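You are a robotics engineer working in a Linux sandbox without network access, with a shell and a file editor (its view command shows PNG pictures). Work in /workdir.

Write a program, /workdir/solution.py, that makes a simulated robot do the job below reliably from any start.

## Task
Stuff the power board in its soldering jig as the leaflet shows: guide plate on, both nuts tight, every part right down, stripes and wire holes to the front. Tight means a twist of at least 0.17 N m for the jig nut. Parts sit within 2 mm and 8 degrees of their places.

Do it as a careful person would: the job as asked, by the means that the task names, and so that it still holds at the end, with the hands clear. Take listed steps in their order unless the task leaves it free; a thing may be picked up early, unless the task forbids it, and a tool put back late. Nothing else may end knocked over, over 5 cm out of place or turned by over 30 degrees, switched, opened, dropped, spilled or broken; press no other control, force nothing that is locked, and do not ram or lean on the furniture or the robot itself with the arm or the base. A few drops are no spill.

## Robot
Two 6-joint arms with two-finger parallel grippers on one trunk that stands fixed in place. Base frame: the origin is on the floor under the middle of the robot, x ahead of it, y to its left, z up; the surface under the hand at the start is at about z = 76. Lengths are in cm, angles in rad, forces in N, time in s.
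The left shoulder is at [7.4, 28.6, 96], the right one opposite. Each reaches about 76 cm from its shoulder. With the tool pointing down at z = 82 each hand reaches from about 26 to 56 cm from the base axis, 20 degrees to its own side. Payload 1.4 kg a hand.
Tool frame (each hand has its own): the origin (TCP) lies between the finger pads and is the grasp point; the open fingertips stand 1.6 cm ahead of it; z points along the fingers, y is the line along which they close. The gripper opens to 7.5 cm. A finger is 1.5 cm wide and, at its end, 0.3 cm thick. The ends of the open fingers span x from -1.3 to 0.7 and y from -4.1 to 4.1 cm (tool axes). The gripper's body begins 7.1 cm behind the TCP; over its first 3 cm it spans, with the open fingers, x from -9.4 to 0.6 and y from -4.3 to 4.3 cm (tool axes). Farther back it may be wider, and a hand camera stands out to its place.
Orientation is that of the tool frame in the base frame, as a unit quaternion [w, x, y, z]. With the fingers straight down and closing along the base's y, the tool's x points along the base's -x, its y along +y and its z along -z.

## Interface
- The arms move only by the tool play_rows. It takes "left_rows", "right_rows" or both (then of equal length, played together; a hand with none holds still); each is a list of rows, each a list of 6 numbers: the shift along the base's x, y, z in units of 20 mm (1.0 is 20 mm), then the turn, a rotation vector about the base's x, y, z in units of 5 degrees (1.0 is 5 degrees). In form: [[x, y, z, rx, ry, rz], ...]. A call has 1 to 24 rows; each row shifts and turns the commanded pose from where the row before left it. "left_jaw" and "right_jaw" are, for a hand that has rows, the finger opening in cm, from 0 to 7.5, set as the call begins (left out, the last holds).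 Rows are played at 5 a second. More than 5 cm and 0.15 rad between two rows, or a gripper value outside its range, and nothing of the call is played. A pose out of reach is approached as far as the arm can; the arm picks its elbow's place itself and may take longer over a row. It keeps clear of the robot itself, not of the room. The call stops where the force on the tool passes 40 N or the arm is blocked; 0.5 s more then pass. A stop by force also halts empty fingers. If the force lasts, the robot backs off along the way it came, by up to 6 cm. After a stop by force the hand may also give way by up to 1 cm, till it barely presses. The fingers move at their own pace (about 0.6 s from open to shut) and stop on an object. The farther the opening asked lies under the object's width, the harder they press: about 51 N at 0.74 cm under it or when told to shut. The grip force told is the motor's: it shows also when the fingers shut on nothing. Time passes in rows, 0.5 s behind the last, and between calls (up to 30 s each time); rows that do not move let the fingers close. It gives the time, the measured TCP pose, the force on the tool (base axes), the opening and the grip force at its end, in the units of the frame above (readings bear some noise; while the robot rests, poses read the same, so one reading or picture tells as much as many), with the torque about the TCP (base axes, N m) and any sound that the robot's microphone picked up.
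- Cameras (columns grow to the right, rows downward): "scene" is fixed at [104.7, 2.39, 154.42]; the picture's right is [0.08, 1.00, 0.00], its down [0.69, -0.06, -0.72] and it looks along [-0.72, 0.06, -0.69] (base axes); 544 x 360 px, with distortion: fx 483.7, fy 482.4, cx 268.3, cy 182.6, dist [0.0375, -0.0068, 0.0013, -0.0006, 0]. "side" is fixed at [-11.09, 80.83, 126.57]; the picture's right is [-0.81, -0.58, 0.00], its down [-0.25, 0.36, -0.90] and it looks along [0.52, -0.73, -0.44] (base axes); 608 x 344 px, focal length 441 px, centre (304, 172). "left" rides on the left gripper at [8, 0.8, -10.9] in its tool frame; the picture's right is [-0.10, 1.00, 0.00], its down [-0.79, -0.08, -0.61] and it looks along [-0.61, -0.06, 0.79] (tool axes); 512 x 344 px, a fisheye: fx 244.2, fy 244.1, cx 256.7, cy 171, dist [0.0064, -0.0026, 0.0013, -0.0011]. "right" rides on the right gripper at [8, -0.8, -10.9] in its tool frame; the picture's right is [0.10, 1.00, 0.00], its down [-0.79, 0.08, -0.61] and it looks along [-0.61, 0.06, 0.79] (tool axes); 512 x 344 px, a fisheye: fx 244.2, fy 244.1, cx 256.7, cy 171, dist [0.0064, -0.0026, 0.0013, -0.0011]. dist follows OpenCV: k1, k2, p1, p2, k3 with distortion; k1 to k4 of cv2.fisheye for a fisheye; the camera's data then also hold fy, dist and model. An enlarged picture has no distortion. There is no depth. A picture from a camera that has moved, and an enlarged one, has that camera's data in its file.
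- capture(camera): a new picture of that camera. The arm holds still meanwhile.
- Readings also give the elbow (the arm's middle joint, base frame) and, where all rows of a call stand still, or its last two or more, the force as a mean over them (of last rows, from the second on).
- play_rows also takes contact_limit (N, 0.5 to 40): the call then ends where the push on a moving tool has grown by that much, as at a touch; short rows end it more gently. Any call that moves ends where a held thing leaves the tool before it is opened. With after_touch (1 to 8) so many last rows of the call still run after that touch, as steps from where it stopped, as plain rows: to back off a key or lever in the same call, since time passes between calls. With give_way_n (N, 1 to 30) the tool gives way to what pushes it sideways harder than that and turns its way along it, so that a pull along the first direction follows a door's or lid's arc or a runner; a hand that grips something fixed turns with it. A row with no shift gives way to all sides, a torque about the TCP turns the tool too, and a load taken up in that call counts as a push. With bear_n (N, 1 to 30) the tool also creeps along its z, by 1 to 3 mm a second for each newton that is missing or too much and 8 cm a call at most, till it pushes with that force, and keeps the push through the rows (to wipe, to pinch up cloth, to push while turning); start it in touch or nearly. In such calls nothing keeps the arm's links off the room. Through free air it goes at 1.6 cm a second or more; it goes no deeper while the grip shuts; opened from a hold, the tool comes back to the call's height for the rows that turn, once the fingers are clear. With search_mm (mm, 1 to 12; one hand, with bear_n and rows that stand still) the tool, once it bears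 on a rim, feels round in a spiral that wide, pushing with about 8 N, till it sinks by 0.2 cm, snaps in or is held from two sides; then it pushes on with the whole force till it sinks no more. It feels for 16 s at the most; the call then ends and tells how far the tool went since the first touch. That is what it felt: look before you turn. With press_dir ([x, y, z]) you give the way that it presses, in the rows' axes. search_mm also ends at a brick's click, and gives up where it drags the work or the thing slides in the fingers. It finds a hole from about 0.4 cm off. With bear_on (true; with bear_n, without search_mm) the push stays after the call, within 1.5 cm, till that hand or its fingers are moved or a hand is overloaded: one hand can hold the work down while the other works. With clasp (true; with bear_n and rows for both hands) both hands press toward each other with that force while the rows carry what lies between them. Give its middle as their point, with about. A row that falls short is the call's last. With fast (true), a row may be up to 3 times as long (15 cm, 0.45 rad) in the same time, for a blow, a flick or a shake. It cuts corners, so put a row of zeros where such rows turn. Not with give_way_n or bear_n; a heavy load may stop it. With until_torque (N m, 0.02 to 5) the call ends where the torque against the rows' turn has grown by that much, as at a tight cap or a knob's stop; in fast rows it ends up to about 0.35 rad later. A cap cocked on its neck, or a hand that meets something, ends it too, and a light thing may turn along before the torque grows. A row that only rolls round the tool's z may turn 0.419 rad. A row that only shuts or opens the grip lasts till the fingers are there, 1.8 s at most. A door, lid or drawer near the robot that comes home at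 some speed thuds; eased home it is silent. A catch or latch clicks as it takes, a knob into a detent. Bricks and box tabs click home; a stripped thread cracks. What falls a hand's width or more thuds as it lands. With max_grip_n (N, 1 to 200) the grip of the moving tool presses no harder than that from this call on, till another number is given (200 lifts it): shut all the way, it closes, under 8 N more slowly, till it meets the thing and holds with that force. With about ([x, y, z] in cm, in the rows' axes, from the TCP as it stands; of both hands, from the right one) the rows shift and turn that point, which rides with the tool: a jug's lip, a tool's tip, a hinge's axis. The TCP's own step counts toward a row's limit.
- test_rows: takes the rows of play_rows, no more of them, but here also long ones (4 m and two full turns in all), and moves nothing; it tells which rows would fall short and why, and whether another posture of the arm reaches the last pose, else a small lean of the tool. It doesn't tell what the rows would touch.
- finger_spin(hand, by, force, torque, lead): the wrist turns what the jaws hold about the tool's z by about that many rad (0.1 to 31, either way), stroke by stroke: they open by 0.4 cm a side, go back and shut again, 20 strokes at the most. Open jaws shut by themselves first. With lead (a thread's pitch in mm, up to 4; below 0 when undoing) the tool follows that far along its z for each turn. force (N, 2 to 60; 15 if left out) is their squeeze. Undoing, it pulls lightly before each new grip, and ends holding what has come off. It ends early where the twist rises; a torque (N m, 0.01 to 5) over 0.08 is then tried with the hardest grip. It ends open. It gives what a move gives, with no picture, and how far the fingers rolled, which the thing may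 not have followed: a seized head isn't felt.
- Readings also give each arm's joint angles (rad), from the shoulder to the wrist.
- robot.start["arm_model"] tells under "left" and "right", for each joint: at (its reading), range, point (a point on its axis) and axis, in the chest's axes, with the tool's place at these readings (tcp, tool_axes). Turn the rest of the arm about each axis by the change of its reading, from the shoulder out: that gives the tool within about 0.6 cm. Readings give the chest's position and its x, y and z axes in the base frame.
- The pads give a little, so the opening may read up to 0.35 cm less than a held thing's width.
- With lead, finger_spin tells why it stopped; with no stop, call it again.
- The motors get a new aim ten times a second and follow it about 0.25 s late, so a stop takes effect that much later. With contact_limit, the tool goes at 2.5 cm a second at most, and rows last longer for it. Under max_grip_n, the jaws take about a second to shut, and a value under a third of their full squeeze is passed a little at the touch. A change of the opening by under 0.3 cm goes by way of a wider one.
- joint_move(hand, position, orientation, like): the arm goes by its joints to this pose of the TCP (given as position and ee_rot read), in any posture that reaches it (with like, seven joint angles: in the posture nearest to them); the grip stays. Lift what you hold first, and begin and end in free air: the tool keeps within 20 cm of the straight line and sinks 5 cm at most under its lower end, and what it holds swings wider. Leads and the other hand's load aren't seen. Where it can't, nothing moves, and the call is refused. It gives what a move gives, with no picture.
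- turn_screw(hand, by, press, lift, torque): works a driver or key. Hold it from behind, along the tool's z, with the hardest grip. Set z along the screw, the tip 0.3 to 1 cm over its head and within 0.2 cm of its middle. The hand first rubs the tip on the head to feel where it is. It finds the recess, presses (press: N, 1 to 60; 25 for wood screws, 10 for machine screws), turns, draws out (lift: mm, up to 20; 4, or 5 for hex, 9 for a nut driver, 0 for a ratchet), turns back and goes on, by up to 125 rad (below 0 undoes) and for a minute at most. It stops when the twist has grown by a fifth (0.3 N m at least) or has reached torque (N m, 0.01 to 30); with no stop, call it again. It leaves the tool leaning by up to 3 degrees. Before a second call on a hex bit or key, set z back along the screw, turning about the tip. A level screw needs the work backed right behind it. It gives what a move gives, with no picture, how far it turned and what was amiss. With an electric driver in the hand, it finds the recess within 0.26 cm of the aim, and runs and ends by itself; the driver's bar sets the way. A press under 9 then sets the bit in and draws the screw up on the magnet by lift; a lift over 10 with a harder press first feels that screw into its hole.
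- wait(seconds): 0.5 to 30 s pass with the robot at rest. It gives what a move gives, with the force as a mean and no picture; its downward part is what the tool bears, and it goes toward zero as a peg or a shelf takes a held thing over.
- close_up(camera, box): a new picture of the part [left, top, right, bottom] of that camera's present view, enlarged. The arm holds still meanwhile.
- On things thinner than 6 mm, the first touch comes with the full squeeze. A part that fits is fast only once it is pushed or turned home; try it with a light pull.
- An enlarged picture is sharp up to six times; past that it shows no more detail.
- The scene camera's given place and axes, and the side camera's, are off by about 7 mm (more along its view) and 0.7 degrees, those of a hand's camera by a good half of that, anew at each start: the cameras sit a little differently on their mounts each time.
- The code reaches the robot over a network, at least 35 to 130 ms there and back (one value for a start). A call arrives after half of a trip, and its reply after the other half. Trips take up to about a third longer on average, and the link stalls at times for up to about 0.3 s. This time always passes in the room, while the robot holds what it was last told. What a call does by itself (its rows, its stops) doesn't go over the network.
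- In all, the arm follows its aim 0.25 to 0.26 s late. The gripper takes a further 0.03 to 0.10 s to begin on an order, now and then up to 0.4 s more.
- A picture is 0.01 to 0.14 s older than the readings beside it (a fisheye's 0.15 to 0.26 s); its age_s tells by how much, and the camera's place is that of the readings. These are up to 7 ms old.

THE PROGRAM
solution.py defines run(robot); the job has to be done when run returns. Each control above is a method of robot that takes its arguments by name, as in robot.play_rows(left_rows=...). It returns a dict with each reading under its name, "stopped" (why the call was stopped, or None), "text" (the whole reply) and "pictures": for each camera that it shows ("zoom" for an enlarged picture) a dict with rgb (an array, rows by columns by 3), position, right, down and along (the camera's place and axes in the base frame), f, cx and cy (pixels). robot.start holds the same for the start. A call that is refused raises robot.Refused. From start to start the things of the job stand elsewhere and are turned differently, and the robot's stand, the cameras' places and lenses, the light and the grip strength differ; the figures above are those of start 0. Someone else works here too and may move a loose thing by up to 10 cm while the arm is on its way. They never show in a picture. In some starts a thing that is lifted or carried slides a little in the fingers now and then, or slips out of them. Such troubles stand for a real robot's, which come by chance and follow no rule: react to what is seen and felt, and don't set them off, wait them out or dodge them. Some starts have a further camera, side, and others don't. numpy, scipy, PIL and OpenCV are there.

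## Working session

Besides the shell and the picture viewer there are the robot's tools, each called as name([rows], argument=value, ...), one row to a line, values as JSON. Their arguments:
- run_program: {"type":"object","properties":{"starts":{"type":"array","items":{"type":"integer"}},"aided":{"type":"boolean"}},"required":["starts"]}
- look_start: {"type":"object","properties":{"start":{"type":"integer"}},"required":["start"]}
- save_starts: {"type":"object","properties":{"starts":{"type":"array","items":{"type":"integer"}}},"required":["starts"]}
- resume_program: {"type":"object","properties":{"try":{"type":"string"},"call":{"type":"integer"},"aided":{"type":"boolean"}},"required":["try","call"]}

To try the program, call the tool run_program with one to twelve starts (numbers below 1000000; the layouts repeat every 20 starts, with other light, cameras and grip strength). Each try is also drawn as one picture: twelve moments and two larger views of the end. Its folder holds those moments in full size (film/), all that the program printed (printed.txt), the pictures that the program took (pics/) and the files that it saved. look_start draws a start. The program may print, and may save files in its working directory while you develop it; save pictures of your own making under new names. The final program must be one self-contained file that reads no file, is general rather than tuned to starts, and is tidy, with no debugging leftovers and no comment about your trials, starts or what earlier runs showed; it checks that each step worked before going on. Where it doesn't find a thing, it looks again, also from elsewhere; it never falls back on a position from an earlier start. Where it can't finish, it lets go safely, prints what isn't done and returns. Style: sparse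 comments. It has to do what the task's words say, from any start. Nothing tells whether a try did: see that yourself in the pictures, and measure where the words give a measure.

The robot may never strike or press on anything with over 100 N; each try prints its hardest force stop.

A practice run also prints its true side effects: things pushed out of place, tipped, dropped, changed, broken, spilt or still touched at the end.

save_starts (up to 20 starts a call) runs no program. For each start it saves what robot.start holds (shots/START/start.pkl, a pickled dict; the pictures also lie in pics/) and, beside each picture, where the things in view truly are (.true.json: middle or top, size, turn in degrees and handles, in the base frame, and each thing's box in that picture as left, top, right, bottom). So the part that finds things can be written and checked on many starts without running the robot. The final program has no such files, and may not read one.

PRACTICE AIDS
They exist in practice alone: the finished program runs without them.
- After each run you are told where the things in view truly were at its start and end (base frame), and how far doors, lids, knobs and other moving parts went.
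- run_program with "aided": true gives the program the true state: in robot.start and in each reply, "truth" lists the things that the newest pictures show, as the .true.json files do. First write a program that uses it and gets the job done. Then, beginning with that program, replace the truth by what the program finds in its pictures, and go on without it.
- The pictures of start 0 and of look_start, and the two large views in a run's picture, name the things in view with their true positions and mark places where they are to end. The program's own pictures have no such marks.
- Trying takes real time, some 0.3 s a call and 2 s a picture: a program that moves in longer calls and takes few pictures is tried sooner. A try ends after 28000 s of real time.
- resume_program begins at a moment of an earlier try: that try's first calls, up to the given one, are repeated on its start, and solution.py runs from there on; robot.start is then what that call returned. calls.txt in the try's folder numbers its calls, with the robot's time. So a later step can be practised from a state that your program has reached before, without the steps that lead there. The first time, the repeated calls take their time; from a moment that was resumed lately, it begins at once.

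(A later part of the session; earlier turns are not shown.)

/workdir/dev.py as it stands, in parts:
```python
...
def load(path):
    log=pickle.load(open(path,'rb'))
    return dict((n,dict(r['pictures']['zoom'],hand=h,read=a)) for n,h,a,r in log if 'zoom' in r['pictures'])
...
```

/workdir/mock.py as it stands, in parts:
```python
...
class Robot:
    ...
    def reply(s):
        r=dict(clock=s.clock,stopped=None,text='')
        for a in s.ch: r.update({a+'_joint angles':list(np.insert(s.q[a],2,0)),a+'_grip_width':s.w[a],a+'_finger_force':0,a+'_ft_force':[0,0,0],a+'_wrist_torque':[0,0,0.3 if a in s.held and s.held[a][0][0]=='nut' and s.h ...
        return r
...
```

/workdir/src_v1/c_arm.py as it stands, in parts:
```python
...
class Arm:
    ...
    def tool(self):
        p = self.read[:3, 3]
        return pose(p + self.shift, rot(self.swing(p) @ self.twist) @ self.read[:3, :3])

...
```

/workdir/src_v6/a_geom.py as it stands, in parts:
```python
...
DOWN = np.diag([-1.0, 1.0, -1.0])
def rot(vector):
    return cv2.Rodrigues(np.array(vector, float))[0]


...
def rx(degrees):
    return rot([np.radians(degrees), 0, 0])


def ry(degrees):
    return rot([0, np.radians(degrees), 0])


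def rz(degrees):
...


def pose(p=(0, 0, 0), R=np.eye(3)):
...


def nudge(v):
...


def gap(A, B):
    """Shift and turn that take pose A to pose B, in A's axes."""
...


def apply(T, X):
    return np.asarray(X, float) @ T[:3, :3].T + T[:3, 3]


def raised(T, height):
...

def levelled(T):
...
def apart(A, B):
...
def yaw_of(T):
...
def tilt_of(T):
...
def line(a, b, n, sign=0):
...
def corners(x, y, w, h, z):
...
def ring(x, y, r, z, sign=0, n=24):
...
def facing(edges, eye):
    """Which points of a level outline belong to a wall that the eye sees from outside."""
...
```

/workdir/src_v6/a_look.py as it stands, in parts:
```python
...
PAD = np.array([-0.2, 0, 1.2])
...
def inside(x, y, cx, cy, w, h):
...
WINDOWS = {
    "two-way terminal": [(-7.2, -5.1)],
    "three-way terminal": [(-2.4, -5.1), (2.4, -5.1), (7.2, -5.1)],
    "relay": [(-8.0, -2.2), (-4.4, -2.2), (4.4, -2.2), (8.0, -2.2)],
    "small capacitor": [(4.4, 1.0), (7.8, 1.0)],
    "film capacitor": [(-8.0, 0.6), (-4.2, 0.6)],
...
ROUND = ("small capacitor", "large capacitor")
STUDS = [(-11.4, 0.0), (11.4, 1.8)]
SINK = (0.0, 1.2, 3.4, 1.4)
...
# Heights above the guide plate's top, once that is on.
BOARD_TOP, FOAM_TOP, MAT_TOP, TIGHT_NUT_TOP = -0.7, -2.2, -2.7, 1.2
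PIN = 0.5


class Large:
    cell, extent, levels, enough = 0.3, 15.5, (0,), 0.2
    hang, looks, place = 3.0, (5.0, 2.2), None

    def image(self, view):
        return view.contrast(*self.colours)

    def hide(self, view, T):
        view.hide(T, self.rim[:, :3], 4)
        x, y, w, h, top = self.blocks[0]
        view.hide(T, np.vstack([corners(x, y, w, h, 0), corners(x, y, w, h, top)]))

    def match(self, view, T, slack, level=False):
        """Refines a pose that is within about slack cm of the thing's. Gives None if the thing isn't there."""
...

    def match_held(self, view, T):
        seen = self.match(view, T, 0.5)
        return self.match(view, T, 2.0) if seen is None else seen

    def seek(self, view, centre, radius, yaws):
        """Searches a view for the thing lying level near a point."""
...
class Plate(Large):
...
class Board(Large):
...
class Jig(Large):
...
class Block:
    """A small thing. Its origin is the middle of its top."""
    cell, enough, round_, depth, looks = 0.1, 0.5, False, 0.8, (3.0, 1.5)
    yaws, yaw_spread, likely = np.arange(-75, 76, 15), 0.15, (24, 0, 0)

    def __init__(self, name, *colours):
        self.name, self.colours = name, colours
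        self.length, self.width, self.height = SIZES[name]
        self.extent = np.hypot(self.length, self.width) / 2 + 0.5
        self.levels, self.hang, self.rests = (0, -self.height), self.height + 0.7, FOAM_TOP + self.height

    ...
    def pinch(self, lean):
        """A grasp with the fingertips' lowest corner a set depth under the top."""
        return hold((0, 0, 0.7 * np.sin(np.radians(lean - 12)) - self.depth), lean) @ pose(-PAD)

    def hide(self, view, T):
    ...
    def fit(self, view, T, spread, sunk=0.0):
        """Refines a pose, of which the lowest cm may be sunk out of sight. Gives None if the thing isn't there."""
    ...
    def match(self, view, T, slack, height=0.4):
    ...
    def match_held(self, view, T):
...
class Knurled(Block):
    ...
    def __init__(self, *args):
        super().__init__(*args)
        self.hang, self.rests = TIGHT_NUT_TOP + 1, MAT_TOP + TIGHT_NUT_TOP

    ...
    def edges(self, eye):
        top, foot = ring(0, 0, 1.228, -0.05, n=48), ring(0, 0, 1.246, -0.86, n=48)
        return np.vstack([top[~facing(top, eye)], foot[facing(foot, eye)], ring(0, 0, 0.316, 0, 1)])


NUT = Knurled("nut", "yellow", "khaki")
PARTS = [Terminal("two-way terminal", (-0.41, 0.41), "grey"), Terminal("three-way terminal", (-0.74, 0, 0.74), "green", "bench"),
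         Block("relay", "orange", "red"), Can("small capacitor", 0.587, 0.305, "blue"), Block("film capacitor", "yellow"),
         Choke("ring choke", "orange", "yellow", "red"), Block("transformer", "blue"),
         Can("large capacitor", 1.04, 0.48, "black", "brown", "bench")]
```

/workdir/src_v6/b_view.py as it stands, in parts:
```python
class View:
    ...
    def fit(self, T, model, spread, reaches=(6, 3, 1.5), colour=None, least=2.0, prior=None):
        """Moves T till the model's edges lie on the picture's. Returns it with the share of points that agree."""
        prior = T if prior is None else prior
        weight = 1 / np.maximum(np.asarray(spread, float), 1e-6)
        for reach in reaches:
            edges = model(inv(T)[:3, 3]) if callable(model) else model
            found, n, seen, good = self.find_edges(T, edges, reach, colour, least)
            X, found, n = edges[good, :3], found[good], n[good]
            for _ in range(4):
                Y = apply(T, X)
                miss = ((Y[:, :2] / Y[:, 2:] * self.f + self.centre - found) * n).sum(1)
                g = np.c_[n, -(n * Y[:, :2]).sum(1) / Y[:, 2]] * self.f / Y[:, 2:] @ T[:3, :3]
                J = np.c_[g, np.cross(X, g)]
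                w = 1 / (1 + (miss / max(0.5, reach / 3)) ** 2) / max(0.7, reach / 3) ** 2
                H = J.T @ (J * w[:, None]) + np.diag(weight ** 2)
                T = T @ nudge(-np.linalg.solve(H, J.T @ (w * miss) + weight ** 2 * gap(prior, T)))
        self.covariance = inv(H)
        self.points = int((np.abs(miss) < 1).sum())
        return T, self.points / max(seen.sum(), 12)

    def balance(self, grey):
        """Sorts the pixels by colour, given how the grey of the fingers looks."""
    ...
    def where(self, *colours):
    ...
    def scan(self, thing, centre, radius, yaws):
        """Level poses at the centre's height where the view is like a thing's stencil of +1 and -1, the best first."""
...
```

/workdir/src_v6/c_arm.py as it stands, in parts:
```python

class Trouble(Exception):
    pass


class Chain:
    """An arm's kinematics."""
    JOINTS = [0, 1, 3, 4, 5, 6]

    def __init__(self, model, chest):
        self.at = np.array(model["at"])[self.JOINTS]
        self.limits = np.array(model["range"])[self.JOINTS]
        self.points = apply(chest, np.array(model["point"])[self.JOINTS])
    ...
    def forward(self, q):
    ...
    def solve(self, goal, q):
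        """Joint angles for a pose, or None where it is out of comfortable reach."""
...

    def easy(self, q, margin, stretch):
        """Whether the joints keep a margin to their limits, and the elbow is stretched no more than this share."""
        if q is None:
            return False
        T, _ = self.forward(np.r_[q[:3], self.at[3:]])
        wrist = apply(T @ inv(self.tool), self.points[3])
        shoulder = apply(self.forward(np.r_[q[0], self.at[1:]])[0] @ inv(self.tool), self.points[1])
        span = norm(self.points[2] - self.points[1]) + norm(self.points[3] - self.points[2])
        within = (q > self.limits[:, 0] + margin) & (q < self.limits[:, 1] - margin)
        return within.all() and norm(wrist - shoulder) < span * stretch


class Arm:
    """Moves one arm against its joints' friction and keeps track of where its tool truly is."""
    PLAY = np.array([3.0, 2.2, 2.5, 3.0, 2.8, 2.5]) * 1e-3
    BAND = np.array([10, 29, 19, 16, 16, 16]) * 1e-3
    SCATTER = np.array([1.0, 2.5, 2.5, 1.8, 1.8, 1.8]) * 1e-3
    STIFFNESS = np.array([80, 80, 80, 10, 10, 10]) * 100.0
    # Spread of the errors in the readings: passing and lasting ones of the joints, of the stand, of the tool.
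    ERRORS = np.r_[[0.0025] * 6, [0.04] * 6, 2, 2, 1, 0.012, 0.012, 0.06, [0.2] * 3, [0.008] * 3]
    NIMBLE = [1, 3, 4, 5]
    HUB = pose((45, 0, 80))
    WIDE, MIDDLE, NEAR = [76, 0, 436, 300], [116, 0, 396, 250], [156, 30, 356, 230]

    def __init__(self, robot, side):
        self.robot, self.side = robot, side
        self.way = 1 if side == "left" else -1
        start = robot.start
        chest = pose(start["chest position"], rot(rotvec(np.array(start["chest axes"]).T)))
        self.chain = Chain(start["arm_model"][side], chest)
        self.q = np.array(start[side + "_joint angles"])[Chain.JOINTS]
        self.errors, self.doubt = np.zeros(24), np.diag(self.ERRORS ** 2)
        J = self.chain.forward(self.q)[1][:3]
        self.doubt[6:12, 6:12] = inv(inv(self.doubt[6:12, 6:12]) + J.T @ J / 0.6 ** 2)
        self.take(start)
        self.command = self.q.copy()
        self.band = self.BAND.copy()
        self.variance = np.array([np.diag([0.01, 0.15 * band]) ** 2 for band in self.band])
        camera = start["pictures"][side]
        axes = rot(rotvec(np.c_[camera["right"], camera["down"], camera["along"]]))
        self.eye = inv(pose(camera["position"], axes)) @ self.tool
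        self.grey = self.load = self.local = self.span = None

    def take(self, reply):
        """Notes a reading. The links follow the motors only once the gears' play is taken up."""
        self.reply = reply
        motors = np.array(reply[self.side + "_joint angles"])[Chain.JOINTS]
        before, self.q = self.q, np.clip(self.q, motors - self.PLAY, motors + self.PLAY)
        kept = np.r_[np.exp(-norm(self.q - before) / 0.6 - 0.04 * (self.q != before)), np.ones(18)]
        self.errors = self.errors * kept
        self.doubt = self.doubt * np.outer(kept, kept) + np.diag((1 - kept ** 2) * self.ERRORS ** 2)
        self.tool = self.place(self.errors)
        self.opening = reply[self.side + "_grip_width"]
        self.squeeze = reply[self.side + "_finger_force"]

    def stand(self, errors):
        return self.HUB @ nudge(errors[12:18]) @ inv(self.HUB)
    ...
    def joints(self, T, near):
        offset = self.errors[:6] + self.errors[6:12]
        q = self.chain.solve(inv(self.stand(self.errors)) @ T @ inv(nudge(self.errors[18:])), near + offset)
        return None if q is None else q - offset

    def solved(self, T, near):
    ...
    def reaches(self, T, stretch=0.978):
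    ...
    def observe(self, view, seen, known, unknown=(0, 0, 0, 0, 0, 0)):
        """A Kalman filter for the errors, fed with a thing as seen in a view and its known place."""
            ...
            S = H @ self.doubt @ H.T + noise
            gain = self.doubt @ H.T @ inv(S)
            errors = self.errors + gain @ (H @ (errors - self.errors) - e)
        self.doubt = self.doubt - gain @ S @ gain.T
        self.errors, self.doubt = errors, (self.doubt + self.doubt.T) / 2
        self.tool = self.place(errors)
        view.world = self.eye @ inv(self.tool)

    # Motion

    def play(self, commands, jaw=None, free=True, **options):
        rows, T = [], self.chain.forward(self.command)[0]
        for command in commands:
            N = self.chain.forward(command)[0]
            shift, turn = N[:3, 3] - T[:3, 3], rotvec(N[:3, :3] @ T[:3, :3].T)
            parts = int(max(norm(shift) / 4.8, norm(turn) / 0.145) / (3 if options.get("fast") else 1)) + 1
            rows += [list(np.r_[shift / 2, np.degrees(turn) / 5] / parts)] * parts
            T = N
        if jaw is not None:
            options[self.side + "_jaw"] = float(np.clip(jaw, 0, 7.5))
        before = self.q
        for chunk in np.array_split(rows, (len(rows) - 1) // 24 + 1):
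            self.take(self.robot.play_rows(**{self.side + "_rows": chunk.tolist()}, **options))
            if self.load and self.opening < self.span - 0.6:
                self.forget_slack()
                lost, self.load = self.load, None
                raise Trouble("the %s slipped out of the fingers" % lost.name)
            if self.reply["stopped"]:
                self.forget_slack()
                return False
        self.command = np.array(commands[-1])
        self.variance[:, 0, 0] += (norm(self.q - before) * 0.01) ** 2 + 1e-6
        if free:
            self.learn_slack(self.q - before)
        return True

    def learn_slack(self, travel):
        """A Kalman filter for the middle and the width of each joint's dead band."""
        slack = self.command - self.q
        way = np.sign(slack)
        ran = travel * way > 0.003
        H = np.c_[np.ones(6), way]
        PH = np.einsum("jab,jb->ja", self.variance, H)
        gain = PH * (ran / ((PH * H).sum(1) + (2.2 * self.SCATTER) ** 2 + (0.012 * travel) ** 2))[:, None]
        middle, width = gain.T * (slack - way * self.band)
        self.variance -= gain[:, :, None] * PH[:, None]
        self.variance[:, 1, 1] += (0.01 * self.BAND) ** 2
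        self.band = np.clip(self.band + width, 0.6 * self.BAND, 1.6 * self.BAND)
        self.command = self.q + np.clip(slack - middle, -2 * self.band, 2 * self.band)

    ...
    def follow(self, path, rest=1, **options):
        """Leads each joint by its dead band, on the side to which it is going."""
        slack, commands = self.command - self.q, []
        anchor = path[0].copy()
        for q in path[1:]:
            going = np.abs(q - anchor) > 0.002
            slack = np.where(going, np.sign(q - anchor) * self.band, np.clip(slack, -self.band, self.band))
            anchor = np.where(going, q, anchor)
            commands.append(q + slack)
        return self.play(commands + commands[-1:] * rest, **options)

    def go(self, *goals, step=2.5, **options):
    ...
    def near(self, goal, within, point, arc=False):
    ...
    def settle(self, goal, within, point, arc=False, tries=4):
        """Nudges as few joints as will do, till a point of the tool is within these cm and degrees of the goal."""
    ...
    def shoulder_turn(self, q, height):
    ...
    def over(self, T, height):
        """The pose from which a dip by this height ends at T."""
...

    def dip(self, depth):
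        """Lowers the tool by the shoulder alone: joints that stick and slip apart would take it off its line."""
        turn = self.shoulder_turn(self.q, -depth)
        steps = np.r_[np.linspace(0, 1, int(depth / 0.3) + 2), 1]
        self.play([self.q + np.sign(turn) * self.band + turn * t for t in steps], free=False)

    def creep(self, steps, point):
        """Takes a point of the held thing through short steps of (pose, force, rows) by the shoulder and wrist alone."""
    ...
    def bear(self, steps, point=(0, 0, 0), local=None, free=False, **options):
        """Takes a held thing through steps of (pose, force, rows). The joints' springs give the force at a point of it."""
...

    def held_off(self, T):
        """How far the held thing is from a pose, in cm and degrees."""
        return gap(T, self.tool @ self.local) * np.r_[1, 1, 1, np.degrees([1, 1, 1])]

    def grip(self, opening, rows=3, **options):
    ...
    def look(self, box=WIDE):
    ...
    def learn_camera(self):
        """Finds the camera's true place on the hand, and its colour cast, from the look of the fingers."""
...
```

```bash
cd /workdir && python - <<'E'
import re
def sub(path, a, b, n=1):
    s=open(path).read(); assert s.count(a)>=1, (path,a); assert n!=1 or s.count(a)==1, (path,a,s.count(a)); open(path,'w').write(s.replace(a,b))
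A='src/c_arm.py'; L='src/a_look.py'
sub(A,'''class Trouble(Exception):
    pass
''','''class Trouble(Exception):
    pass


class Slip(Trouble):
    pass
''')
sub(A,'''    def easy(self, q, margin, stretch):''','''    def reach(self, q):
        """The way from the shoulder to the wrist."""
        def moved(joint):
            return apply(self.forward(np.r_[q[:joint], self.at[joint:]])[0] @ inv(self.tool), self.points[joint])

        return moved(3) - moved(1)

    def easy(self, q, margin, stretch):''')
sub(A,'''        T, _ = self.forward(np.r_[q[:3], self.at[3:]])
        wrist = apply(T @ inv(self.tool), self.points[3])
        shoulder = apply(self.forward(np.r_[q[0], self.at[1:]])[0] @ inv(self.tool), self.points[1])
''','')
sub(A,'norm(wrist - shoulder) < span * stretch','norm(self.reach(q)) < span * stretch')
sub(A,'BAND = np.array([10, 29, 19, 16, 16, 16]) * 1e-3','BAND = np.array([9, 28.5, 19, 17, 16, 16]) * 1e-3')
sub(A,'''        self.band = self.BAND.copy()
        self.variance = np.array([np.diag([0.01, 0.15 * band]) ** 2 for band in self.band])''','''        self.friction = self.BAND.copy()
        self.variance = np.array([np.diag([0.01, 0.12 * band]) ** 2 for band in self.BAND])''')
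sub(A,'''        self.grey = self.load = self.local = self.span = None
''','''        self.grey = self.load = self.local = self.span = None
        self.calibrated = False
''')
sub(A,'''        self.squeeze = reply[self.side + "_finger_force"]
''','''        self.squeeze = reply[self.side + "_finger_force"]
        self.torque = reply[self.side + "_wrist_torque"][2]
''')
sub(A,'''    # Motion

''','''    # Motion

    def band_at(self, q):
        """How far each joint's command has to lead before the joint moves. For the shoulder this grows with the reach."""
        return self.friction * np.r_[1, 0.1 + norm(self.chain.reach(q)[:2]) / 44.5, 1, 1, 1, 1]

    @property
    def band(self):
        return self.band_at(self.q)

''')
sub(A,'''                lost, self.load = self.load, None
                raise Trouble("the %s slipped out of the fingers" % lost.name)
''','''                name, self.span = self.load.name, self.opening
                self.load = self.load if self.opening > 0.7 else None
                raise Slip("the %s slipped in the fingers" % name)
''')
sub(A,'''        H = np.c_[np.ones(6), way]
''','''        H = np.c_[np.ones(6), way * self.band / self.friction]
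''')
sub(A,'''        self.band = np.clip(self.band + width, 0.6 * self.BAND, 1.6 * self.BAND)
''','''        self.friction = np.clip(self.friction + width, 0.7 * self.BAND, 1.4 * self.BAND)
''')
sub(A,'''            going = np.abs(q - anchor) > 0.002
            slack = np.where(going, np.sign(q - anchor) * self.band, np.clip(slack, -self.band, self.band))
''','''            going, band = np.abs(q - anchor) > 0.002, self.band_at(q)
            slack = np.where(going, np.sign(q - anchor) * band, np.clip(slack, -band, band))
''')
sub(A,'''    def dip(self, depth):
        """Lowers the tool by the shoulder alone: joints that stick and slip apart would take it off its line."""
        turn = self.shoulder_turn(self.q, -depth)
        steps = np.r_[np.linspace(0, 1, int(depth / 0.3) + 2), 1]
        self.play([self.q + np.sign(turn) * self.band + turn * t for t in steps], free=False)
''','''    def dip(self, depth, free=False):
        """Lowers the tool by the shoulder alone: joints that stick and slip apart would take it off its line."""
        turn = self.shoulder_turn(self.q, -depth)
        lead = np.sign(turn) * np.maximum(self.band, np.sign(turn) * (self.command - self.q))
        self.variance[1, 0, 0] += 0.01 ** 2
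        self.play([self.q + lead + turn * t for t in np.r_[np.linspace(0, 1, int(depth / 0.3) + 2), 1]], free=free)
''')
sub(A,'''    def held_off(self, T):
        """How far the held thing is from a pose, in cm and degrees."""
        return gap(T, self.tool @ self.local) * np.r_[1, 1, 1, np.degrees([1, 1, 1])]
''','''    def held_off(self, T, point=(0, 0, 0)):
        """How far a point of the held thing is from where a pose would have it."""
        return offset(T @ pose(point), self.tool @ self.local @ pose(point))
''')
sub('src/a_geom.py','''def apply(T, X):''','''def offset(A, B):
    """The gap in cm and degrees."""
    return gap(A, B) * np.r_[1, 1, 1, np.degrees([1, 1, 1])]


def apply(T, X):''')
s=open(A).read()
s=s.replace('''        offset = self.errors[:6] + self.errors[6:12]
        q = self.chain.solve(inv(self.stand(self.errors)) @ T @ inv(nudge(self.errors[18:])), near + offset)
        return None if q is None else q - offset
''','''        error = self.errors[:6] + self.errors[6:12]
        q = self.chain.solve(inv(self.stand(self.errors)) @ T @ inv(nudge(self.errors[18:])), near + error)
        return None if q is None else q - error
''')
open(A,'w').write(s)

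sub(L,'STUDS = [(-11.4, 0.0), (11.4, 1.8)]','STUDS = [(11.4, 1.8), (-11.4, 0.0)]')
sub(L,'''BOARD_TOP, FOAM_TOP, MAT_TOP, TIGHT_NUT_TOP = -0.7, -2.2, -2.7, 1.2
PIN = 0.5
''','''BOARD_TOP, FOAM_TOP, MAT_TOP, TIGHT_NUT_TOP = -0.7, -2.2, -2.7, 1.36
''')
sub(L,'self.hang, self.rests = TIGHT_NUT_TOP + 1, MAT_TOP + TIGHT_NUT_TOP','self.hang, self.rests = 2.2, MAT_TOP + 1.2')
sub(L,'return np.vstack([top[~facing(top, eye)], foot[facing(foot, eye)], ring(0, 0, 0.316, 0, 1)])','return np.vstack([top, foot[facing(foot, eye)], ring(0, 0, 0.316, 0, 1)])')
sub(L,'"""A grasp with the fingertips\' lowest corner a set depth under the top."""','"""A grasp whose fingertips reach about equally deep at any lean."""')
sub(L,'''    hang, looks, place = 3.0, (5.0, 2.2), None
''','''    hang, place = 3.0, None
''')
sub(L,'cell, enough, round_, depth, looks = 0.1, 0.5, False, 0.8, (3.0, 1.5)','cell, enough, round_, depth = 0.1, 0.5, False, 0.8')
sub(L,'''    def match_held(self, view, T):
        seen = self.match(view, T, 0.5)
''','''    def match_held(self, view, T, pad=None):
        seen = self.match(view, T, 0.5)
''')
sub(L,'''    def match_held(self, view, T):
        turn = self.yaw_spread if self.round_ else 0.008
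        seen = self.fit(view, T, (0.1, 0.2, 0.12, 0.02, 0.006, turn))
        return self.fit(view, T, (0.2, 0.6, 0.6, 0.15, 0.02, turn)) if seen is None else seen
''','''    def match_held(self, view, T, pad=None):
        """Refines its pose in the hand. Given the point that the pads hold, it may have slid or turned about that."""
        turn = self.yaw_spread if self.round_ else 0.008
        best = self.fit(view, T, (0.1, 0.2, 0.12, 0.008, 0.006, turn))
        points = 0 if best is None else view.points
        for pitch in () if pad is None or best is not None and view.share > 0.85 else (0, -12, 12):
            seen = self.fit(view, T @ pose(pad, rx(pitch)) @ pose(-pad), (0.2, 0.4, 0.5, 0.04, 0.015, turn))
            if seen is not None and view.share > 0.75 and view.points > 1.15 * points:
                if norm(apply(seen, pad) - apply(T, pad)) < 0.9:
                    best, points = seen, view.points
        return best
''')
sub('src/b_view.py','''        self.points = int((np.abs(miss) < 1).sum())
        return T, self.points / max(seen.sum(), 12)
''','''        self.points = int((np.abs(miss) < 1).sum())
        self.share = self.points / max(seen.sum(), 12)
        return T, self.share
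''')
E
cat > src/d_job.py <<'E'


BENCH = 78.0
FAIR = np.array([0.12, 0.12, 0.2, 1.0, 1.0, 1.0])
LEANS = range(12, 52, 3)
STATIONS = [(44, 10, 90.5), (44, 18, 92), (44, 26, 90.5), (38, 13, 90), (37, 27, 91), (44, 35, 91), (50, 20, 91),
            (40, 3, 91), (31, 18, 91), (50, 28, 90)]
# For each attempt at a window: the aim's shift to the back, a round part's turn, and whether to change the leading corner.
ATTEMPTS = [(-0.1, 0, False), (-0.1, 0, False), (0.05, 3, False), (-0.25, -3, False), (-0.1, 0, True), (0.2, -3, False),
            (-0.4, 3, False), (-0.1, 0, False)]
# The wrist's reading in N m that shows a nut to be tight. Friction makes up at most 0.2 of it.
TIGHT = 0.4


def tipped(home, corner, inward, height, rise):
    """A thing over its place, with one bottom corner low and drawn inward, and the far sides risen."""
    shift = np.r_[-np.sign(corner[:2]) * inward, height]
    slope = rise / (2 * corner[:2])
    return home @ pose(corner + shift, rot([-slope[1], slope[0], 0])) @ pose(-corner)


def shake(T, across, down):
    """Steps that push a thing down and to all sides in turn."""
    return [(T, (across * x, across * y, -down), 2) for x, y in ((1, 0), (0, 1), (-1, 0), (0, -1), (1, 0), (0, 0))]


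def turned(axis, height, yaw):
    return raised(axis, height) @ pose(R=rz(yaw))


def within(values, limits):
    return bool((np.abs(values) < limits).all())


class Job:
    def __init__(self, robot):
        self.arms = self.left, self.right = Arm(robot, "left"), Arm(robot, "right")
        self.jig, self.board, self.plate = Jig(), Board(), Plate()
        self.datum, self.clear = self.jig, BENCH + 6
        self.wanted = {NUT.name: len(STUDS), **{name: len(windows) for name, windows in WINDOWS.items()}}
        self.loose, self.missed, self.nutted = [], [], set()

    # Getting about

    def aloft(self, arm, T):
        """A pose of the tool, raised till the hand and its load clear everything on the bench."""
        return raised(T, max(0, self.clear + (arm.load.hang if arm.load else 2) - T[2, 3]))

    def move(self, arm, goal, step, **options):
        for _ in range(2):
            way = [goal] if apart(goal, arm.tool) < 2 else [self.aloft(arm, arm.tool), self.aloft(arm, goal), goal]
            if arm.go(*way, step=step if len(way) > 1 else 1.2, **options):
                return
        raise Trouble("the %s arm's way is blocked" % arm.side)

    def parked(self, arm):
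        return arm.way * arm.tool[1, 3] > 41 and arm.tool[0, 3] < 30

    def park(self, arm):
        if not self.parked(arm):
            self.move(arm, pose((26, arm.way * 44, 95), DOWN), 4.5)

    def travel(self, arm, goal, **options):
        self.park(self.right if arm is self.left else self.left)
        self.move(arm, goal, 3.0, **options)

    def lookout(self, arm, x, y, z, yaw=0.0, jaw=7.5):
        """Brings the hand over a place, leaning out as far as its reach needs."""
        for lean in range(0, 46, 3):
            T = pose((x, y, z), rz(yaw) @ ry(-lean) @ DOWN)
            if arm.reaches(T):
                return self.travel(arm, self.aloft(arm, T), jaw=None if arm.load else jaw)

    # Finding things

    def learn(self, arm):
        for x, y, jaw in ((38, 18, 4.5), (40, 10, 3.0), (36, 26, 5.0), (42, 18, 3.5)):
            self.lookout(arm, x, arm.way * y, 94, jaw=jaw)
            if arm.learn_camera():
                return
        raise Trouble("can't make out the %s hand's fingers" % arm.side)

    def level_by(self, arm, view, seen):
        """Corrects the arm's tilt by a thing that lies level, and gives that thing's place."""
        if seen is None or tilt_of(inv(view.world) @ seen) > 10:
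            return None
        arm.observe(view, seen, levelled(inv(view.world) @ seen), (9, 9, 9, 0.001, 0.001, 1))
        return levelled(inv(view.world) @ seen)

    def search(self, thing, yaws=np.arange(0, 360, 4)):
        arm = self.left
        stations = [(38, 18), (38, 36), (38, 2), (30, 26), (30, 8), (42, 48), (44, 26)]
        for x, y in sorted(stations, key=lambda s: norm(arm.tool[:2, 3] - s)):
            self.lookout(arm, x, y, 94)
            view = arm.look()
            seen = thing.seek(view, np.array([x + 5, y, BENCH]), 24, yaws)
            if seen is not None and tilt_of(inv(view.world) @ seen) < 12:
                thing.place = levelled(inv(view.world) @ seen)
                return
        raise Trouble("can't find the " + thing.name)

    def anchor(self, arm, view, slack=0.6, seek=True):
        """Corrects the arm's pose by the jig, or by the guide plate once that is on."""
        T = self.datum.place
        seen = self.datum.match(view, view.world @ T, slack, slack < 0.7) if slack < 2 else None
        if seen is None and seek:
            seen = self.datum.seek(view, T[:3, 3], 2 * slack + 1, yaw_of(T) + np.arange(-12, 13, 3))
        if seen is None or not seek and view.points < 100:
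            return False
        place = levelled(inv(view.world) @ seen)
        if arm.calibrated and slack > 2 and apart(place, T) > 1.5:
            self.datum.place = raised(place, T[2, 3] - place[2, 3])
            raise Trouble("the jig has moved")
        arm.observe(view, seen, T)
        return True

    def calibrate(self, arm, looks=4):
        """Looks at the jig from several sides."""
        done = 0
        for x, y, z, yaw in ((-7, 6, 11, 0), (-6, -3, 9, 0), (-2, 9, 8, -30), (-9, 1, 8, 20), (-3, 4, 13, 0), (-8, 9, 14, 0)):
            self.lookout(arm, *self.datum.place[:3, 3] + (x, arm.way * y, z), arm.way * yaw)
            view = arm.look()
            if arm.load:
                arm.load.hide(view, arm.eye @ arm.local)
            done += self.anchor(arm, view, (5, 1.5, 0.8)[min(done, 2)])
            if done == looks:
                break
        if done < looks / 2:
            raise Trouble("lost sight of the jig")
        arm.calibrated = True

    def hide_nearer(self, view, T):
        """Leaves out of a view the things that stand nearer to the camera than a place."""
        eye = inv(view.world)[:3, 3]
        limit = norm(T[:2, 3] - eye[:2]) - 1
        for piece in self.loose:
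            if norm(piece.place[:2, 3] - eye[:2]) < limit:
                piece.hide(view, view.world @ piece.place)
        for x, y, w, h, top in self.plate.blocks if self.datum is self.plate else ():
            if norm(apply(self.plate.place, (x, y, 0))[:2] - eye[:2]) < limit:
                view.hide(view.world @ self.plate.place, np.vstack([corners(x, y, w, h, 0), corners(x, y, w, h, top)]), 2)

    def spot(self, view, kind, x, y, radius):
        """The places near a point where a view shows a loose small thing of a kind."""
        plate, places = self.plate.place, []
        for T in view.scan(kind, np.array([x, y, plate[2, 3] + kind.rests]), radius, yaw_of(plate) + kind.yaws)[:8]:
            seen = kind.match(view, view.world @ T, 0.4)
            if seen is not None and not inside(*gap(plate, inv(view.world) @ seen)[:2], 0, 0, 30, 17):
                places.append(levelled(inv(view.world) @ seen))
        return places

    def pieces(self, kind, among=None):
        return [piece for piece in (self.loose if among is None else among) if piece.name == kind.name]

    def doubts(self, piece):
        return sum(apart(piece.place, other.place) < 1.5 for other in self.pieces(piece, self.missed))

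    def take_stock(self, kind):
        """Looks over the bench till it knows of enough loose things of a kind, and notes the others on its way."""
        missed = self.pieces(kind, self.missed)
        likely = missed[-1].place[:2, 3] if missed else apply(self.plate.place, kind.likely)[:2]
        stations = [(arm, (x, arm.way * y, z)) for arm in self.arms for x, y, z in STATIONS]
        for looked, (arm, station) in enumerate(sorted(stations, key=lambda s: norm(likely - s[1][:2]))):
            if sum(looked > 3 or not self.doubts(piece) for piece in self.pieces(kind)) >= self.wanted[kind.name]:
                return
            self.lookout(arm, *station)
            view = arm.look()
            self.anchor(arm, view, seek=False)
            for other in [NUT] + PARTS:
                for T in self.spot(view, other, *station[:2], 15) if self.wanted[other.name] else ():
                    if all(apart(T, piece.place) > 1.5 for piece in self.pieces(other)):
                        self.loose.append(other.at(T))
        if not self.pieces(kind):
            raise Trouble("can't find a " + kind.name)

    def sight_large(self, arm, thing, box=Arm.MIDDLE, leeway=1.5):
        view, before = arm.look(box), thing.place
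        seen = thing.match(view, view.world @ before, 0.8)
        if seen is None:
            seen = thing.seek(view, before[:3, 3], 14, np.arange(0, 360, 4))
        thing.place = self.level_by(arm, view, seen)
        if thing.place is None or norm(gap(before, thing.place)[:3]) > leeway:
            raise Trouble("the %s isn't where it was" % thing.name)

    def sight_small(self, arm, piece):
        view = arm.look(Arm.MIDDLE)
        self.anchor(arm, view, seek=False)
        self.hide_nearer(view, piece.place)
        seen = piece.match(view, view.world @ piece.place, 0.5)
        return self.spot(view, piece, *piece.place[:2, 3], 1.5)[:1] if seen is None else [levelled(inv(view.world) @ seen)]

    def locate(self, arm, piece, grasp):
        """Looks at a small thing from over it till two looks agree."""
        places = []
        for height in (3.0, 1.6, 2.4, 3.8, 2.0):
            self.travel(arm, raised(piece.place, height) @ grasp, jaw=piece.length + 3)
            for place in self.sight_small(arm, piece):
                piece.place = place if not places else piece.place
                if any(within(offset(other, place), (0.3, 0.35, 0.3, 1, 1, 5)) for other in places):
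                    piece.place = place
                    return
                places.append(place)
            if height < 3 and not places:
                break
        self.missed.append(piece)
        raise Trouble("a %s isn't where it was" % piece.name)

    # Handling

    def close_on(self, arm, thing, grasp):
        """Goes down round a thing, grips it and lifts it."""
        small, goal, wide = isinstance(thing, Block), thing.place @ grasp, arm.opening
        arm.go(goal, step=0.6)
        arm.settle(goal, FAIR, PAD)
        if not arm.near(goal, 3.5 * FAIR, PAD):
            raise Trouble("the hand didn't get round the " + thing.name)
        local = inv(arm.tool) @ thing.place
        arm.grip(0)
        if not -0.45 < arm.opening - thing.length < (0.15 if small else 0.3):
            arm.grip(wide)
            raise Trouble("the fingers missed the " + thing.name)
        if small:
            # The pads centre a small thing, and turn it till its ends lie flat on them.
            skew = np.cross(local[:3, 0], grasp[0, :3])
            skew -= thing.round_ * (skew @ local[:3, 2]) * local[:3, 2]
            local = pose(local[:3, 3] * (1, 0, 1), rot(skew) @ local[:3, :3])
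        arm.load, arm.local, arm.span = thing, local, arm.opening
        arm.go(self.aloft(arm, arm.tool), step=1.5)
        if small:
            self.check_load(arm, arm.look(Arm.NEAR), True)

    def pick_large(self, arm, thing):
        if thing.place is None:
            self.search(thing)
        for height in (5.0, 2.2):
            self.travel(arm, raised(thing.place, height) @ thing.grasp, jaw=thing.length + 2)
            self.sight_large(arm, thing)
        self.close_on(arm, thing, thing.grasp)

    def pick_small(self, arm, piece, lean):
        self.loose.remove(piece)
        self.locate(arm, piece, piece.pinch(lean))
        self.close_on(arm, piece, piece.pinch(lean))

    def check_load(self, arm, view, aloft):
        if isinstance(arm.load, Block):
            self.hide_nearer(view, arm.tool @ arm.local)
        seen = arm.load.match_held(view, arm.eye @ arm.local, apply(inv(arm.local), PAD) if aloft else None)
        if seen is not None:
            arm.local = inv(arm.eye) @ seen
        arm.load.hide(view, arm.eye @ arm.local)

    def glance(self, arm, aloft=False):
        """Looks how the load sits in the hand, and where the hand is over the jig."""
        view = arm.look(Arm.MIDDLE if isinstance(arm.load, Block) else Arm.WIDE)
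        self.check_load(arm, view, aloft)
        return self.anchor(arm, view)

    def line_up(self, arm, landing, height, tolerance, point=(0, 0, 0)):
        """Brings the held thing to where a dip by this height lands a point of it within these cm and degrees."""
        above = self.aloft(arm, landing @ inv(arm.local))
        self.travel(arm, above)
        if not self.glance(arm, True):
            self.calibrate(arm, 1)
            self.travel(arm, above)
        for attempt in range(4):
            goal, spot = arm.over(landing @ inv(arm.local), height), apply(arm.local, point)
            if attempt == 0:
                arm.go(goal, step=0.8)
            elif arm.near(goal, 1.4 * np.array(tolerance), spot, arc=True):
                return
            arm.settle(goal, np.array(tolerance), spot, arc=True)
            self.glance(arm)

    def lift(self, arm, height):
        arm.go(raised(arm.tool, height), step=0.8)

    def let_go(self, arm, play, height):
        arm.load = None
        arm.go(arm.tool, free=False, rest=0)
        arm.grip(arm.opening + play)
        self.lift(arm, height)

    def put_back(self):
        for arm in self.arms:
            if arm.load:
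                thing, T = arm.load, arm.load.place
                self.travel(arm, self.aloft(arm, T @ inv(arm.local)))
                arm.go(raised(T, 0.8) @ inv(arm.local), step=1.2)
                arm.bear([(T, (0, 0, 0), 3), (T, (0, 0, -2.5), 3)])
                self.let_go(arm, 2.0, 3)

    def persist(self, step, *args):
        """Tries a step again where it goes wrong."""
        for left in range(5, -1, -1):
            try:
                self.put_back()
                return step(*args)
            except Trouble as trouble:
                if not left:
                    raise
                print("Trying again:", trouble)

    def withdraw(self):
        self.put_back()
        for arm in self.arms:
            self.park(arm)

    # The board and the guide plate

    def survey(self):
        self.learn(self.right)
        self.learn(self.left)
        self.search(self.jig, np.arange(-150, -29, 4))
        self.lookout(self.left, *self.jig.place[:2, 3] - (7, 0), 92)
        self.sight_large(self.left, self.jig, Arm.WIDE, 8)
        self.clear = self.jig.place[2, 3] + 4.2
        self.calibrate(self.left)

    def seat_board(self):
        arm, corner, home = self.left, np.array([-10, -6.5, -0.16]), raised(self.jig.place, -0.4)
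        self.pick_large(arm, self.board)
        for _ in range(3):
            self.line_up(arm, tipped(home, corner, 0.22, 0.5, 0.65), 0.6, (0.1, 0.1, 0.25, 0.5, 0.8, 0.4))
            arm.dip(1.3)
            arm.bear([(tipped(home, corner, 0.1, -0.05, 0.65), (0, 0, -2), 2), (tipped(home, corner, 0, 0, 0.5), (-3, -3, -2), 4),
                      (home, (-3, -3, -4), 5), (home, (0, 0, -5), 3)])
            self.glance(arm)
            if within(arm.held_off(home), (0.25, 0.25, 0.15, 0.6, 0.45, 0.8)):
                return self.let_go(arm, 2.0, 5)
            self.lift(arm, 1.5)
        raise Trouble("the board won't go down into the jig")

    def fit_plate(self):
        arm, plate, home = self.left, self.plate, raised(self.jig.place, 0.33)
        self.pick_large(arm, plate)
        for _ in range(4):
            self.line_up(arm, raised(home, 2.0), 1.0, (0.06, 0.06, 0.25, 0.4, 0.8, 0.25))
            arm.dip(1.9)
            if arm.held_off(home)[2] > 1.2:
                arm.bear(shake(raised(home, 1.4), 1.5, 1.5))
            for _ in range(3):
                if 0.2 < arm.held_off(home)[2] < 1.5:
                    arm.bear([(raised(home, max(0, arm.held_off(home)[2] - 1.2)), (0, 0, 0), 3)] + shake(home, 2, 3))
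            self.glance(arm)
            if within(arm.held_off(home), (0.25, 0.25, 0.3, 1.0, 0.8, 1.0)):
                break
            arm.go(raised(arm.tool, 3 - arm.held_off(home)[2]), step=0.6)
        else:
            raise Trouble("the guide plate won't go down over the studs")
        self.let_go(arm, 2.0, 5)
        plate.place = home
        self.sight_large(arm, plate)
        plate.blocks.append((*SINK, 2.6 + BOARD_TOP))
        self.datum = plate

    # The nuts

    def turning_room(self, axis):
        """The arm, lean and range of yaws that make the longest stroke about a stud."""
        best = (0,)
        for arm, lean in itertools.product(self.arms, (10, 18, 25)):
            def fits(yaw):
                return all(arm.reaches(turned(axis, z, yaw) @ NUT.pinch(lean), 0.94) for z in (1.2, 3.0))

            ends = [list(itertools.takewhile(fits, range(0, end, step))) for end, step in ((96, 5), (-130, -5))]
            if ends[0] and ends[0][-1] - ends[1][-1] - 2 * lean > best[0]:
                best = (ends[0][-1] - ends[1][-1] - 2 * lean, arm, lean, ends[0][-1], ends[1][-1])
        if best[0] <= 0:
            raise Trouble("a stud is out of reach")
        return best[1:]

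    def start_nut(self, axis, arm, lean, first, last):
        """Sets a nut on a stud and turns it till a light pull doesn't lift it."""
        self.take_stock(NUT)
        self.pick_small(arm, min(self.pieces(NUT), key=lambda piece: (self.doubts(piece), apart(piece.place, axis))), lean)
        start = min(first - 10, last + 120)
        for _ in range(6):
            self.line_up(arm, turned(axis, 2.6, start), 0.6, (0.05, 0.05, 0.25, 1.0, 1.0, 4.0))
            arm.dip(1.4)
            arm.bear(shake(turned(axis, 2.1, start), 1.5, 3))
            arm.bear([(turned(axis, 2.1, yaw), (0, 0, -3), 1) for yaw in np.linspace(start, last, 12)])
            arm.bear([(turned(axis, 2.1, last), (0, 0, 4), 4)])
            if within(arm.held_off(turned(axis, 2.0, last))[:3], (0.45, 0.45, 0.35)):
                arm.bear([(turned(axis, 2.1, last), (0, 0, 0), 3)])
                arm.load = None
                return
            arm.go(turned(axis, 3.3, last) @ inv(arm.local), step=0.6)
        raise Trouble("the nut won't start on its stud")

    def regrip(self, axis, height, arm, lean, first):
        """Opens the hand and swings it back round a nut. Gives the nut's height, or None if it isn't seen."""
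        grasp = NUT.pinch(lean)
        arm.grip(NUT.length + 2, rows=2)
        now = yaw_of(inv(axis) @ arm.tool @ inv(grasp))
        swing = [(turned(axis, height + 0.5, yaw), (0, 0, 0), 1) for yaw in np.linspace(now, first, int(abs(first - now) / 22) + 2)]
        arm.bear(swing + [(turned(axis, height, first), (0, 0, 0), 2)], local=inv(grasp), free=True, fast=True)
        view = arm.look(Arm.MIDDLE)
        self.anchor(arm, view)
        seen = NUT.fit(view, view.world @ raised(axis, height), (0.03, 0.03, 0.3, 0.002, 0.002, 0.002))
        seen = None if seen is None else gap(axis, inv(view.world) @ seen)[2]
        arm.settle(turned(axis, (seen or height) - 0.05, first) @ grasp, np.array([0.2, 0.2, 0.15, 2, 2, 4]), PAD, tries=3)
        return seen

    def twist(self, arm, axis, angle, step, pause=0, **options):
        """Turns the hand clockwise about a stud, and gives how far it went."""
        before, local = arm.tool, inv(arm.tool) @ axis
        yaws = np.r_[[0] * pause, np.linspace(0, -angle, int(angle / step) + 2)]
        arm.bear([(turned(axis, 0, yaw), (0, 0, 0), 1) for yaw in yaws], local=local, **options)
        return (90 - yaw_of(arm.tool @ inv(before))) % 360 - 90

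    def firm_stroke(self, arm, axis, angle):
        """Turns a nut with a firm grip, and tells whether it has stood a twist that makes it tight."""
        arm.grip(NUT.length - 0.65)
        for _ in range(8):
            if angle < 8 or arm.squeeze < 10:
                break
            angle -= self.twist(arm, axis, min(angle, 85), 5, 3, until_torque=0.25)
            if arm.reply["stopped"] and arm.squeeze > 10:
                angle -= self.twist(arm, axis, 3.5, 1.5, rest=2)
            if arm.torque > TIGHT and arm.squeeze > 10:
                return True
        return False

    def tighten(self, stud, axis, arm, lean, first, last):
        """Runs a nut down with a light grip and tightens it with a firm one."""
        height, unseen, tight = 2.0, 0, False
        if apart(arm.tool, axis) > 2 or arm.tool[2, 3] > axis[2, 3] + 4:
            self.travel(arm, turned(axis, 4.0, first) @ NUT.pinch(lean), jaw=NUT.length + 2)
        for _ in range(45):
            seen = self.regrip(axis, height, arm, lean, first)
            height, unseen = seen or height, unseen + 1 if seen is None else 0
            if unseen == 4:
                self.nutted.discard(stud)
                break
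            if height - (first - last) / 3600 > TIGHT_NUT_TOP + 0.06 and seen:
                arm.grip(NUT.length - 0.3, rows=2)
                self.twist(arm, axis, first - last, 16, fast=True)
            elif self.firm_stroke(arm, axis, first - last) and height < TIGHT_NUT_TOP + 0.15:
                tight = True
                break
        self.let_go(arm, 2.0, 3)
        if not tight:
            raise Trouble("a nut won't go tight")

    def fit_nut(self, stud):
        for arm in self.arms:
            if not arm.calibrated:
                self.calibrate(arm)
        axis = self.plate.place @ pose((*stud, 0))
        room = self.turning_room(axis)
        if stud not in self.nutted:
            self.wanted[NUT.name] = len(STUDS) - len(self.nutted)
            self.start_nut(axis, *room)
            self.nutted.add(stud)
            self.wanted[NUT.name] -= 1
        self.tighten(stud, axis, *room)

    # The parts

    def home(self, kind, window):
        return self.plate.place @ pose((*window, BOARD_TOP + kind.height))

    def least_lean(self, arm, kind, *places):
        for lean in LEANS:
            grasps, stretch = [T @ kind.pinch(lean) for T in places], 0.962 if lean < 39 else 0.978
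            if all(arm.reaches(T, stretch) and arm.reaches(raised(T, self.clear + kind.hang - T[2, 3])) for T in grasps):
                return lean
        return np.inf

    def best_way(self, kind, home):
        """The lean, the arm and the piece that take a loose part to its place with the least stretching."""
        ways = [(self.least_lean(arm, kind, piece.place, home), arm, piece) for arm in self.arms for piece in self.pieces(kind)]
        way = min(ways, key=lambda way: way[0] + 0.25 * self.least_lean(way[1], kind, home) + 20 * self.doubts(way[2]))
        if np.isinf(way[0]):
            raise Trouble("no arm reaches both a %s and its window" % kind.name)
        return way

    def lower_in(self, arm, aim, other_corner):
        """Lowers the tipped part into its window, draws its lowest corner into the window's corner and rights it.
        Tells whether it felt the part go right down."""
        part = arm.load
        half = np.array([part.length, part.width]) * (0.354 if part.round_ else 0.5)
        rise = min(0.3, 0.36 * half.min())
        # The front corner leads, unless tipping forward would take the camera down to the plate's level.
        front = tipped(aim, np.r_[-arm.way * half[0], -half[1], -part.height], 0, 1.5, rise) @ inv(arm.local) @ inv(arm.eye)
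        low = front[2, 3] < self.plate.place[2, 3] + 1.8
        toward = np.array([-arm.way, 1 if low != other_corner else -1])
        corner = np.r_[toward * half, -part.height]

        def step(T, rows, *push):
            return T, np.multiply(push or 0, (*toward, -1)), rows

        def at(inward, height):
            return tipped(aim, corner, inward, height, rise)

        def level():
            return arm.held_off(aim, corner)[2]

        self.line_up(arm, at(0, 1.1), 0.45, (0.12, 0.12, 0.25, 1.5, 1.5, 0.6), corner)
        for _ in range(3):
            if level() > 1.25:
                arm.dip(level() - 1.08, free=True)
        arm.creep([step(at(0.22, min(0.8, level() - 0.1)), 2), step(at(0.22, 0.55 - rise), 2)], corner)
        for down in (1, 2):
            if level() > 0.85 - rise:
                arm.creep([step(at(0.22, 0.55 - rise), 3, 0, 0, down)], corner)
        if level() > 0.85:
            return False
        z = min(level(), 0.85 - rise) - 0.1
        arm.creep([step(at((-0.1, 0.22), z), 3, 2.5, 0, 0.7), step(at(-0.1, z - 0.05), 3, 0.8, 2.5, 0.7),
                   step(at((-0.2, -0.1), z - 0.07), 2, 2.5, 1.2, 0.7)], corner)
        arm.bear([step(at(0, z), 1, 2, 2, 1.5), step(raised(aim, 0.35), 5, 1.5, 1.5, 2)], corner)
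        arm.creep([step(raised(aim, -0.1), 3, 1, 1, 4), step(raised(aim, -0.2), 2, 0, 0, 5)], corner)
        if 0.1 < level() < 0.4:
            self.glance(arm)
        return within(arm.held_off(aim, corner)[:3], (0.45, 0.5, 0.6)) and level() < 0.2

    def insert(self, arm, kind, window):
        for attempt, (shift, turn, other_corner) in enumerate(ATTEMPTS):
            try:
                if attempt:
                    self.lift(arm, 1.5)
                if self.lower_in(arm, self.home(kind, window) @ pose((0, shift, 0.1), rz(turn * kind.round_)), other_corner):
                    return True
            except Trouble as trouble:
                over_window = arm.load or apart(arm.tool, self.home(kind, window)) < 3
                if isinstance(trouble, Slip) and over_window and arm.tool[2, 3] < self.clear + 1:
                    return False
                if isinstance(trouble, Slip) or attempt == len(ATTEMPTS) - 1:
                    raise
        return False

    def seen_down(self, arm, kind, home):
        """Whether a part is seen right down in its place and facing the front."""
        for attempt in range(2):
            if attempt:
                self.lift(arm, 2.5)
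            view = arm.look(Arm.MIDDLE)
            self.anchor(arm, view)
            self.hide_nearer(view, home)
            seen = kind.fit(view, view.world @ home, (0.15, 0.15, 0.4, 0.002, 0.002, kind.yaw_spread), 1.0)
            if seen is not None and within(offset(home, inv(view.world) @ seen), (0.25, 0.35, 0.25, 9, 9, 7)):
                return True
        return False

    def fit_part(self, kind, window):
        self.take_stock(kind)
        lean, arm, piece = self.best_way(kind, self.home(kind, window))
        self.pick_small(arm, piece, lean)
        felt = 0
        for attempt in range(4):
            if attempt:
                piece.place = raised(self.home(kind, window), 0.3)
                self.travel(arm, raised(piece.place, 1.6) @ piece.pinch(lean), jaw=kind.length + 1.2)
                self.close_on(arm, piece, piece.pinch(lean))
            felt += self.insert(arm, kind, window)
            self.let_go(arm, 0.8, 2.5)
            if self.seen_down(arm, kind, self.home(kind, window)) or felt == 3:
                self.plate.blocks.append((*window, kind.length, kind.width, BOARD_TOP + kind.height))
                self.wanted[kind.name] -= 1
                return
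        raise Defeat("a %s won't go right down in its window" % kind.name)

    def steps(self):
        return ([("finding the jig", self.survey), ("board", self.seat_board), ("guide plate", self.fit_plate)]
                + [("nut", self.fit_nut, stud) for stud in STUDS]
                + [(kind.name, self.fit_part, kind, window) for kind in PARTS for window in WINDOWS[kind.name]])


def run(robot):
    job = Job(robot)
    steps = job.steps()
    failures = (Trouble, Defeat, robot.Refused, np.linalg.LinAlgError)
    try:
        while steps:
            job.persist(*steps[0][1:])
            steps.pop(0)
    except failures as failure:
        print("Stopped:", failure)
    try:
        job.withdraw()
    except failures as failure:
        print("The hands may not be clear:", failure)
    print("Not done: " + ", ".join(step[0] for step in steps) if steps else "The board is stuffed.")
E
python - <<'E'
p='/workdir/src/c_arm.py'; s=open(p).read()
s=s.replace('''class Trouble(Exception):
    pass


class Slip(Trouble):
    pass
''','''class Trouble(Exception):
    """A step went wrong, and may be tried again."""


class Slip(Trouble):
    """A held thing got away."""


class Defeat(Exception):
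    """A step went wrong for good."""
''')
open(p,'w').write(s)
E
```

```text
(no output)
```

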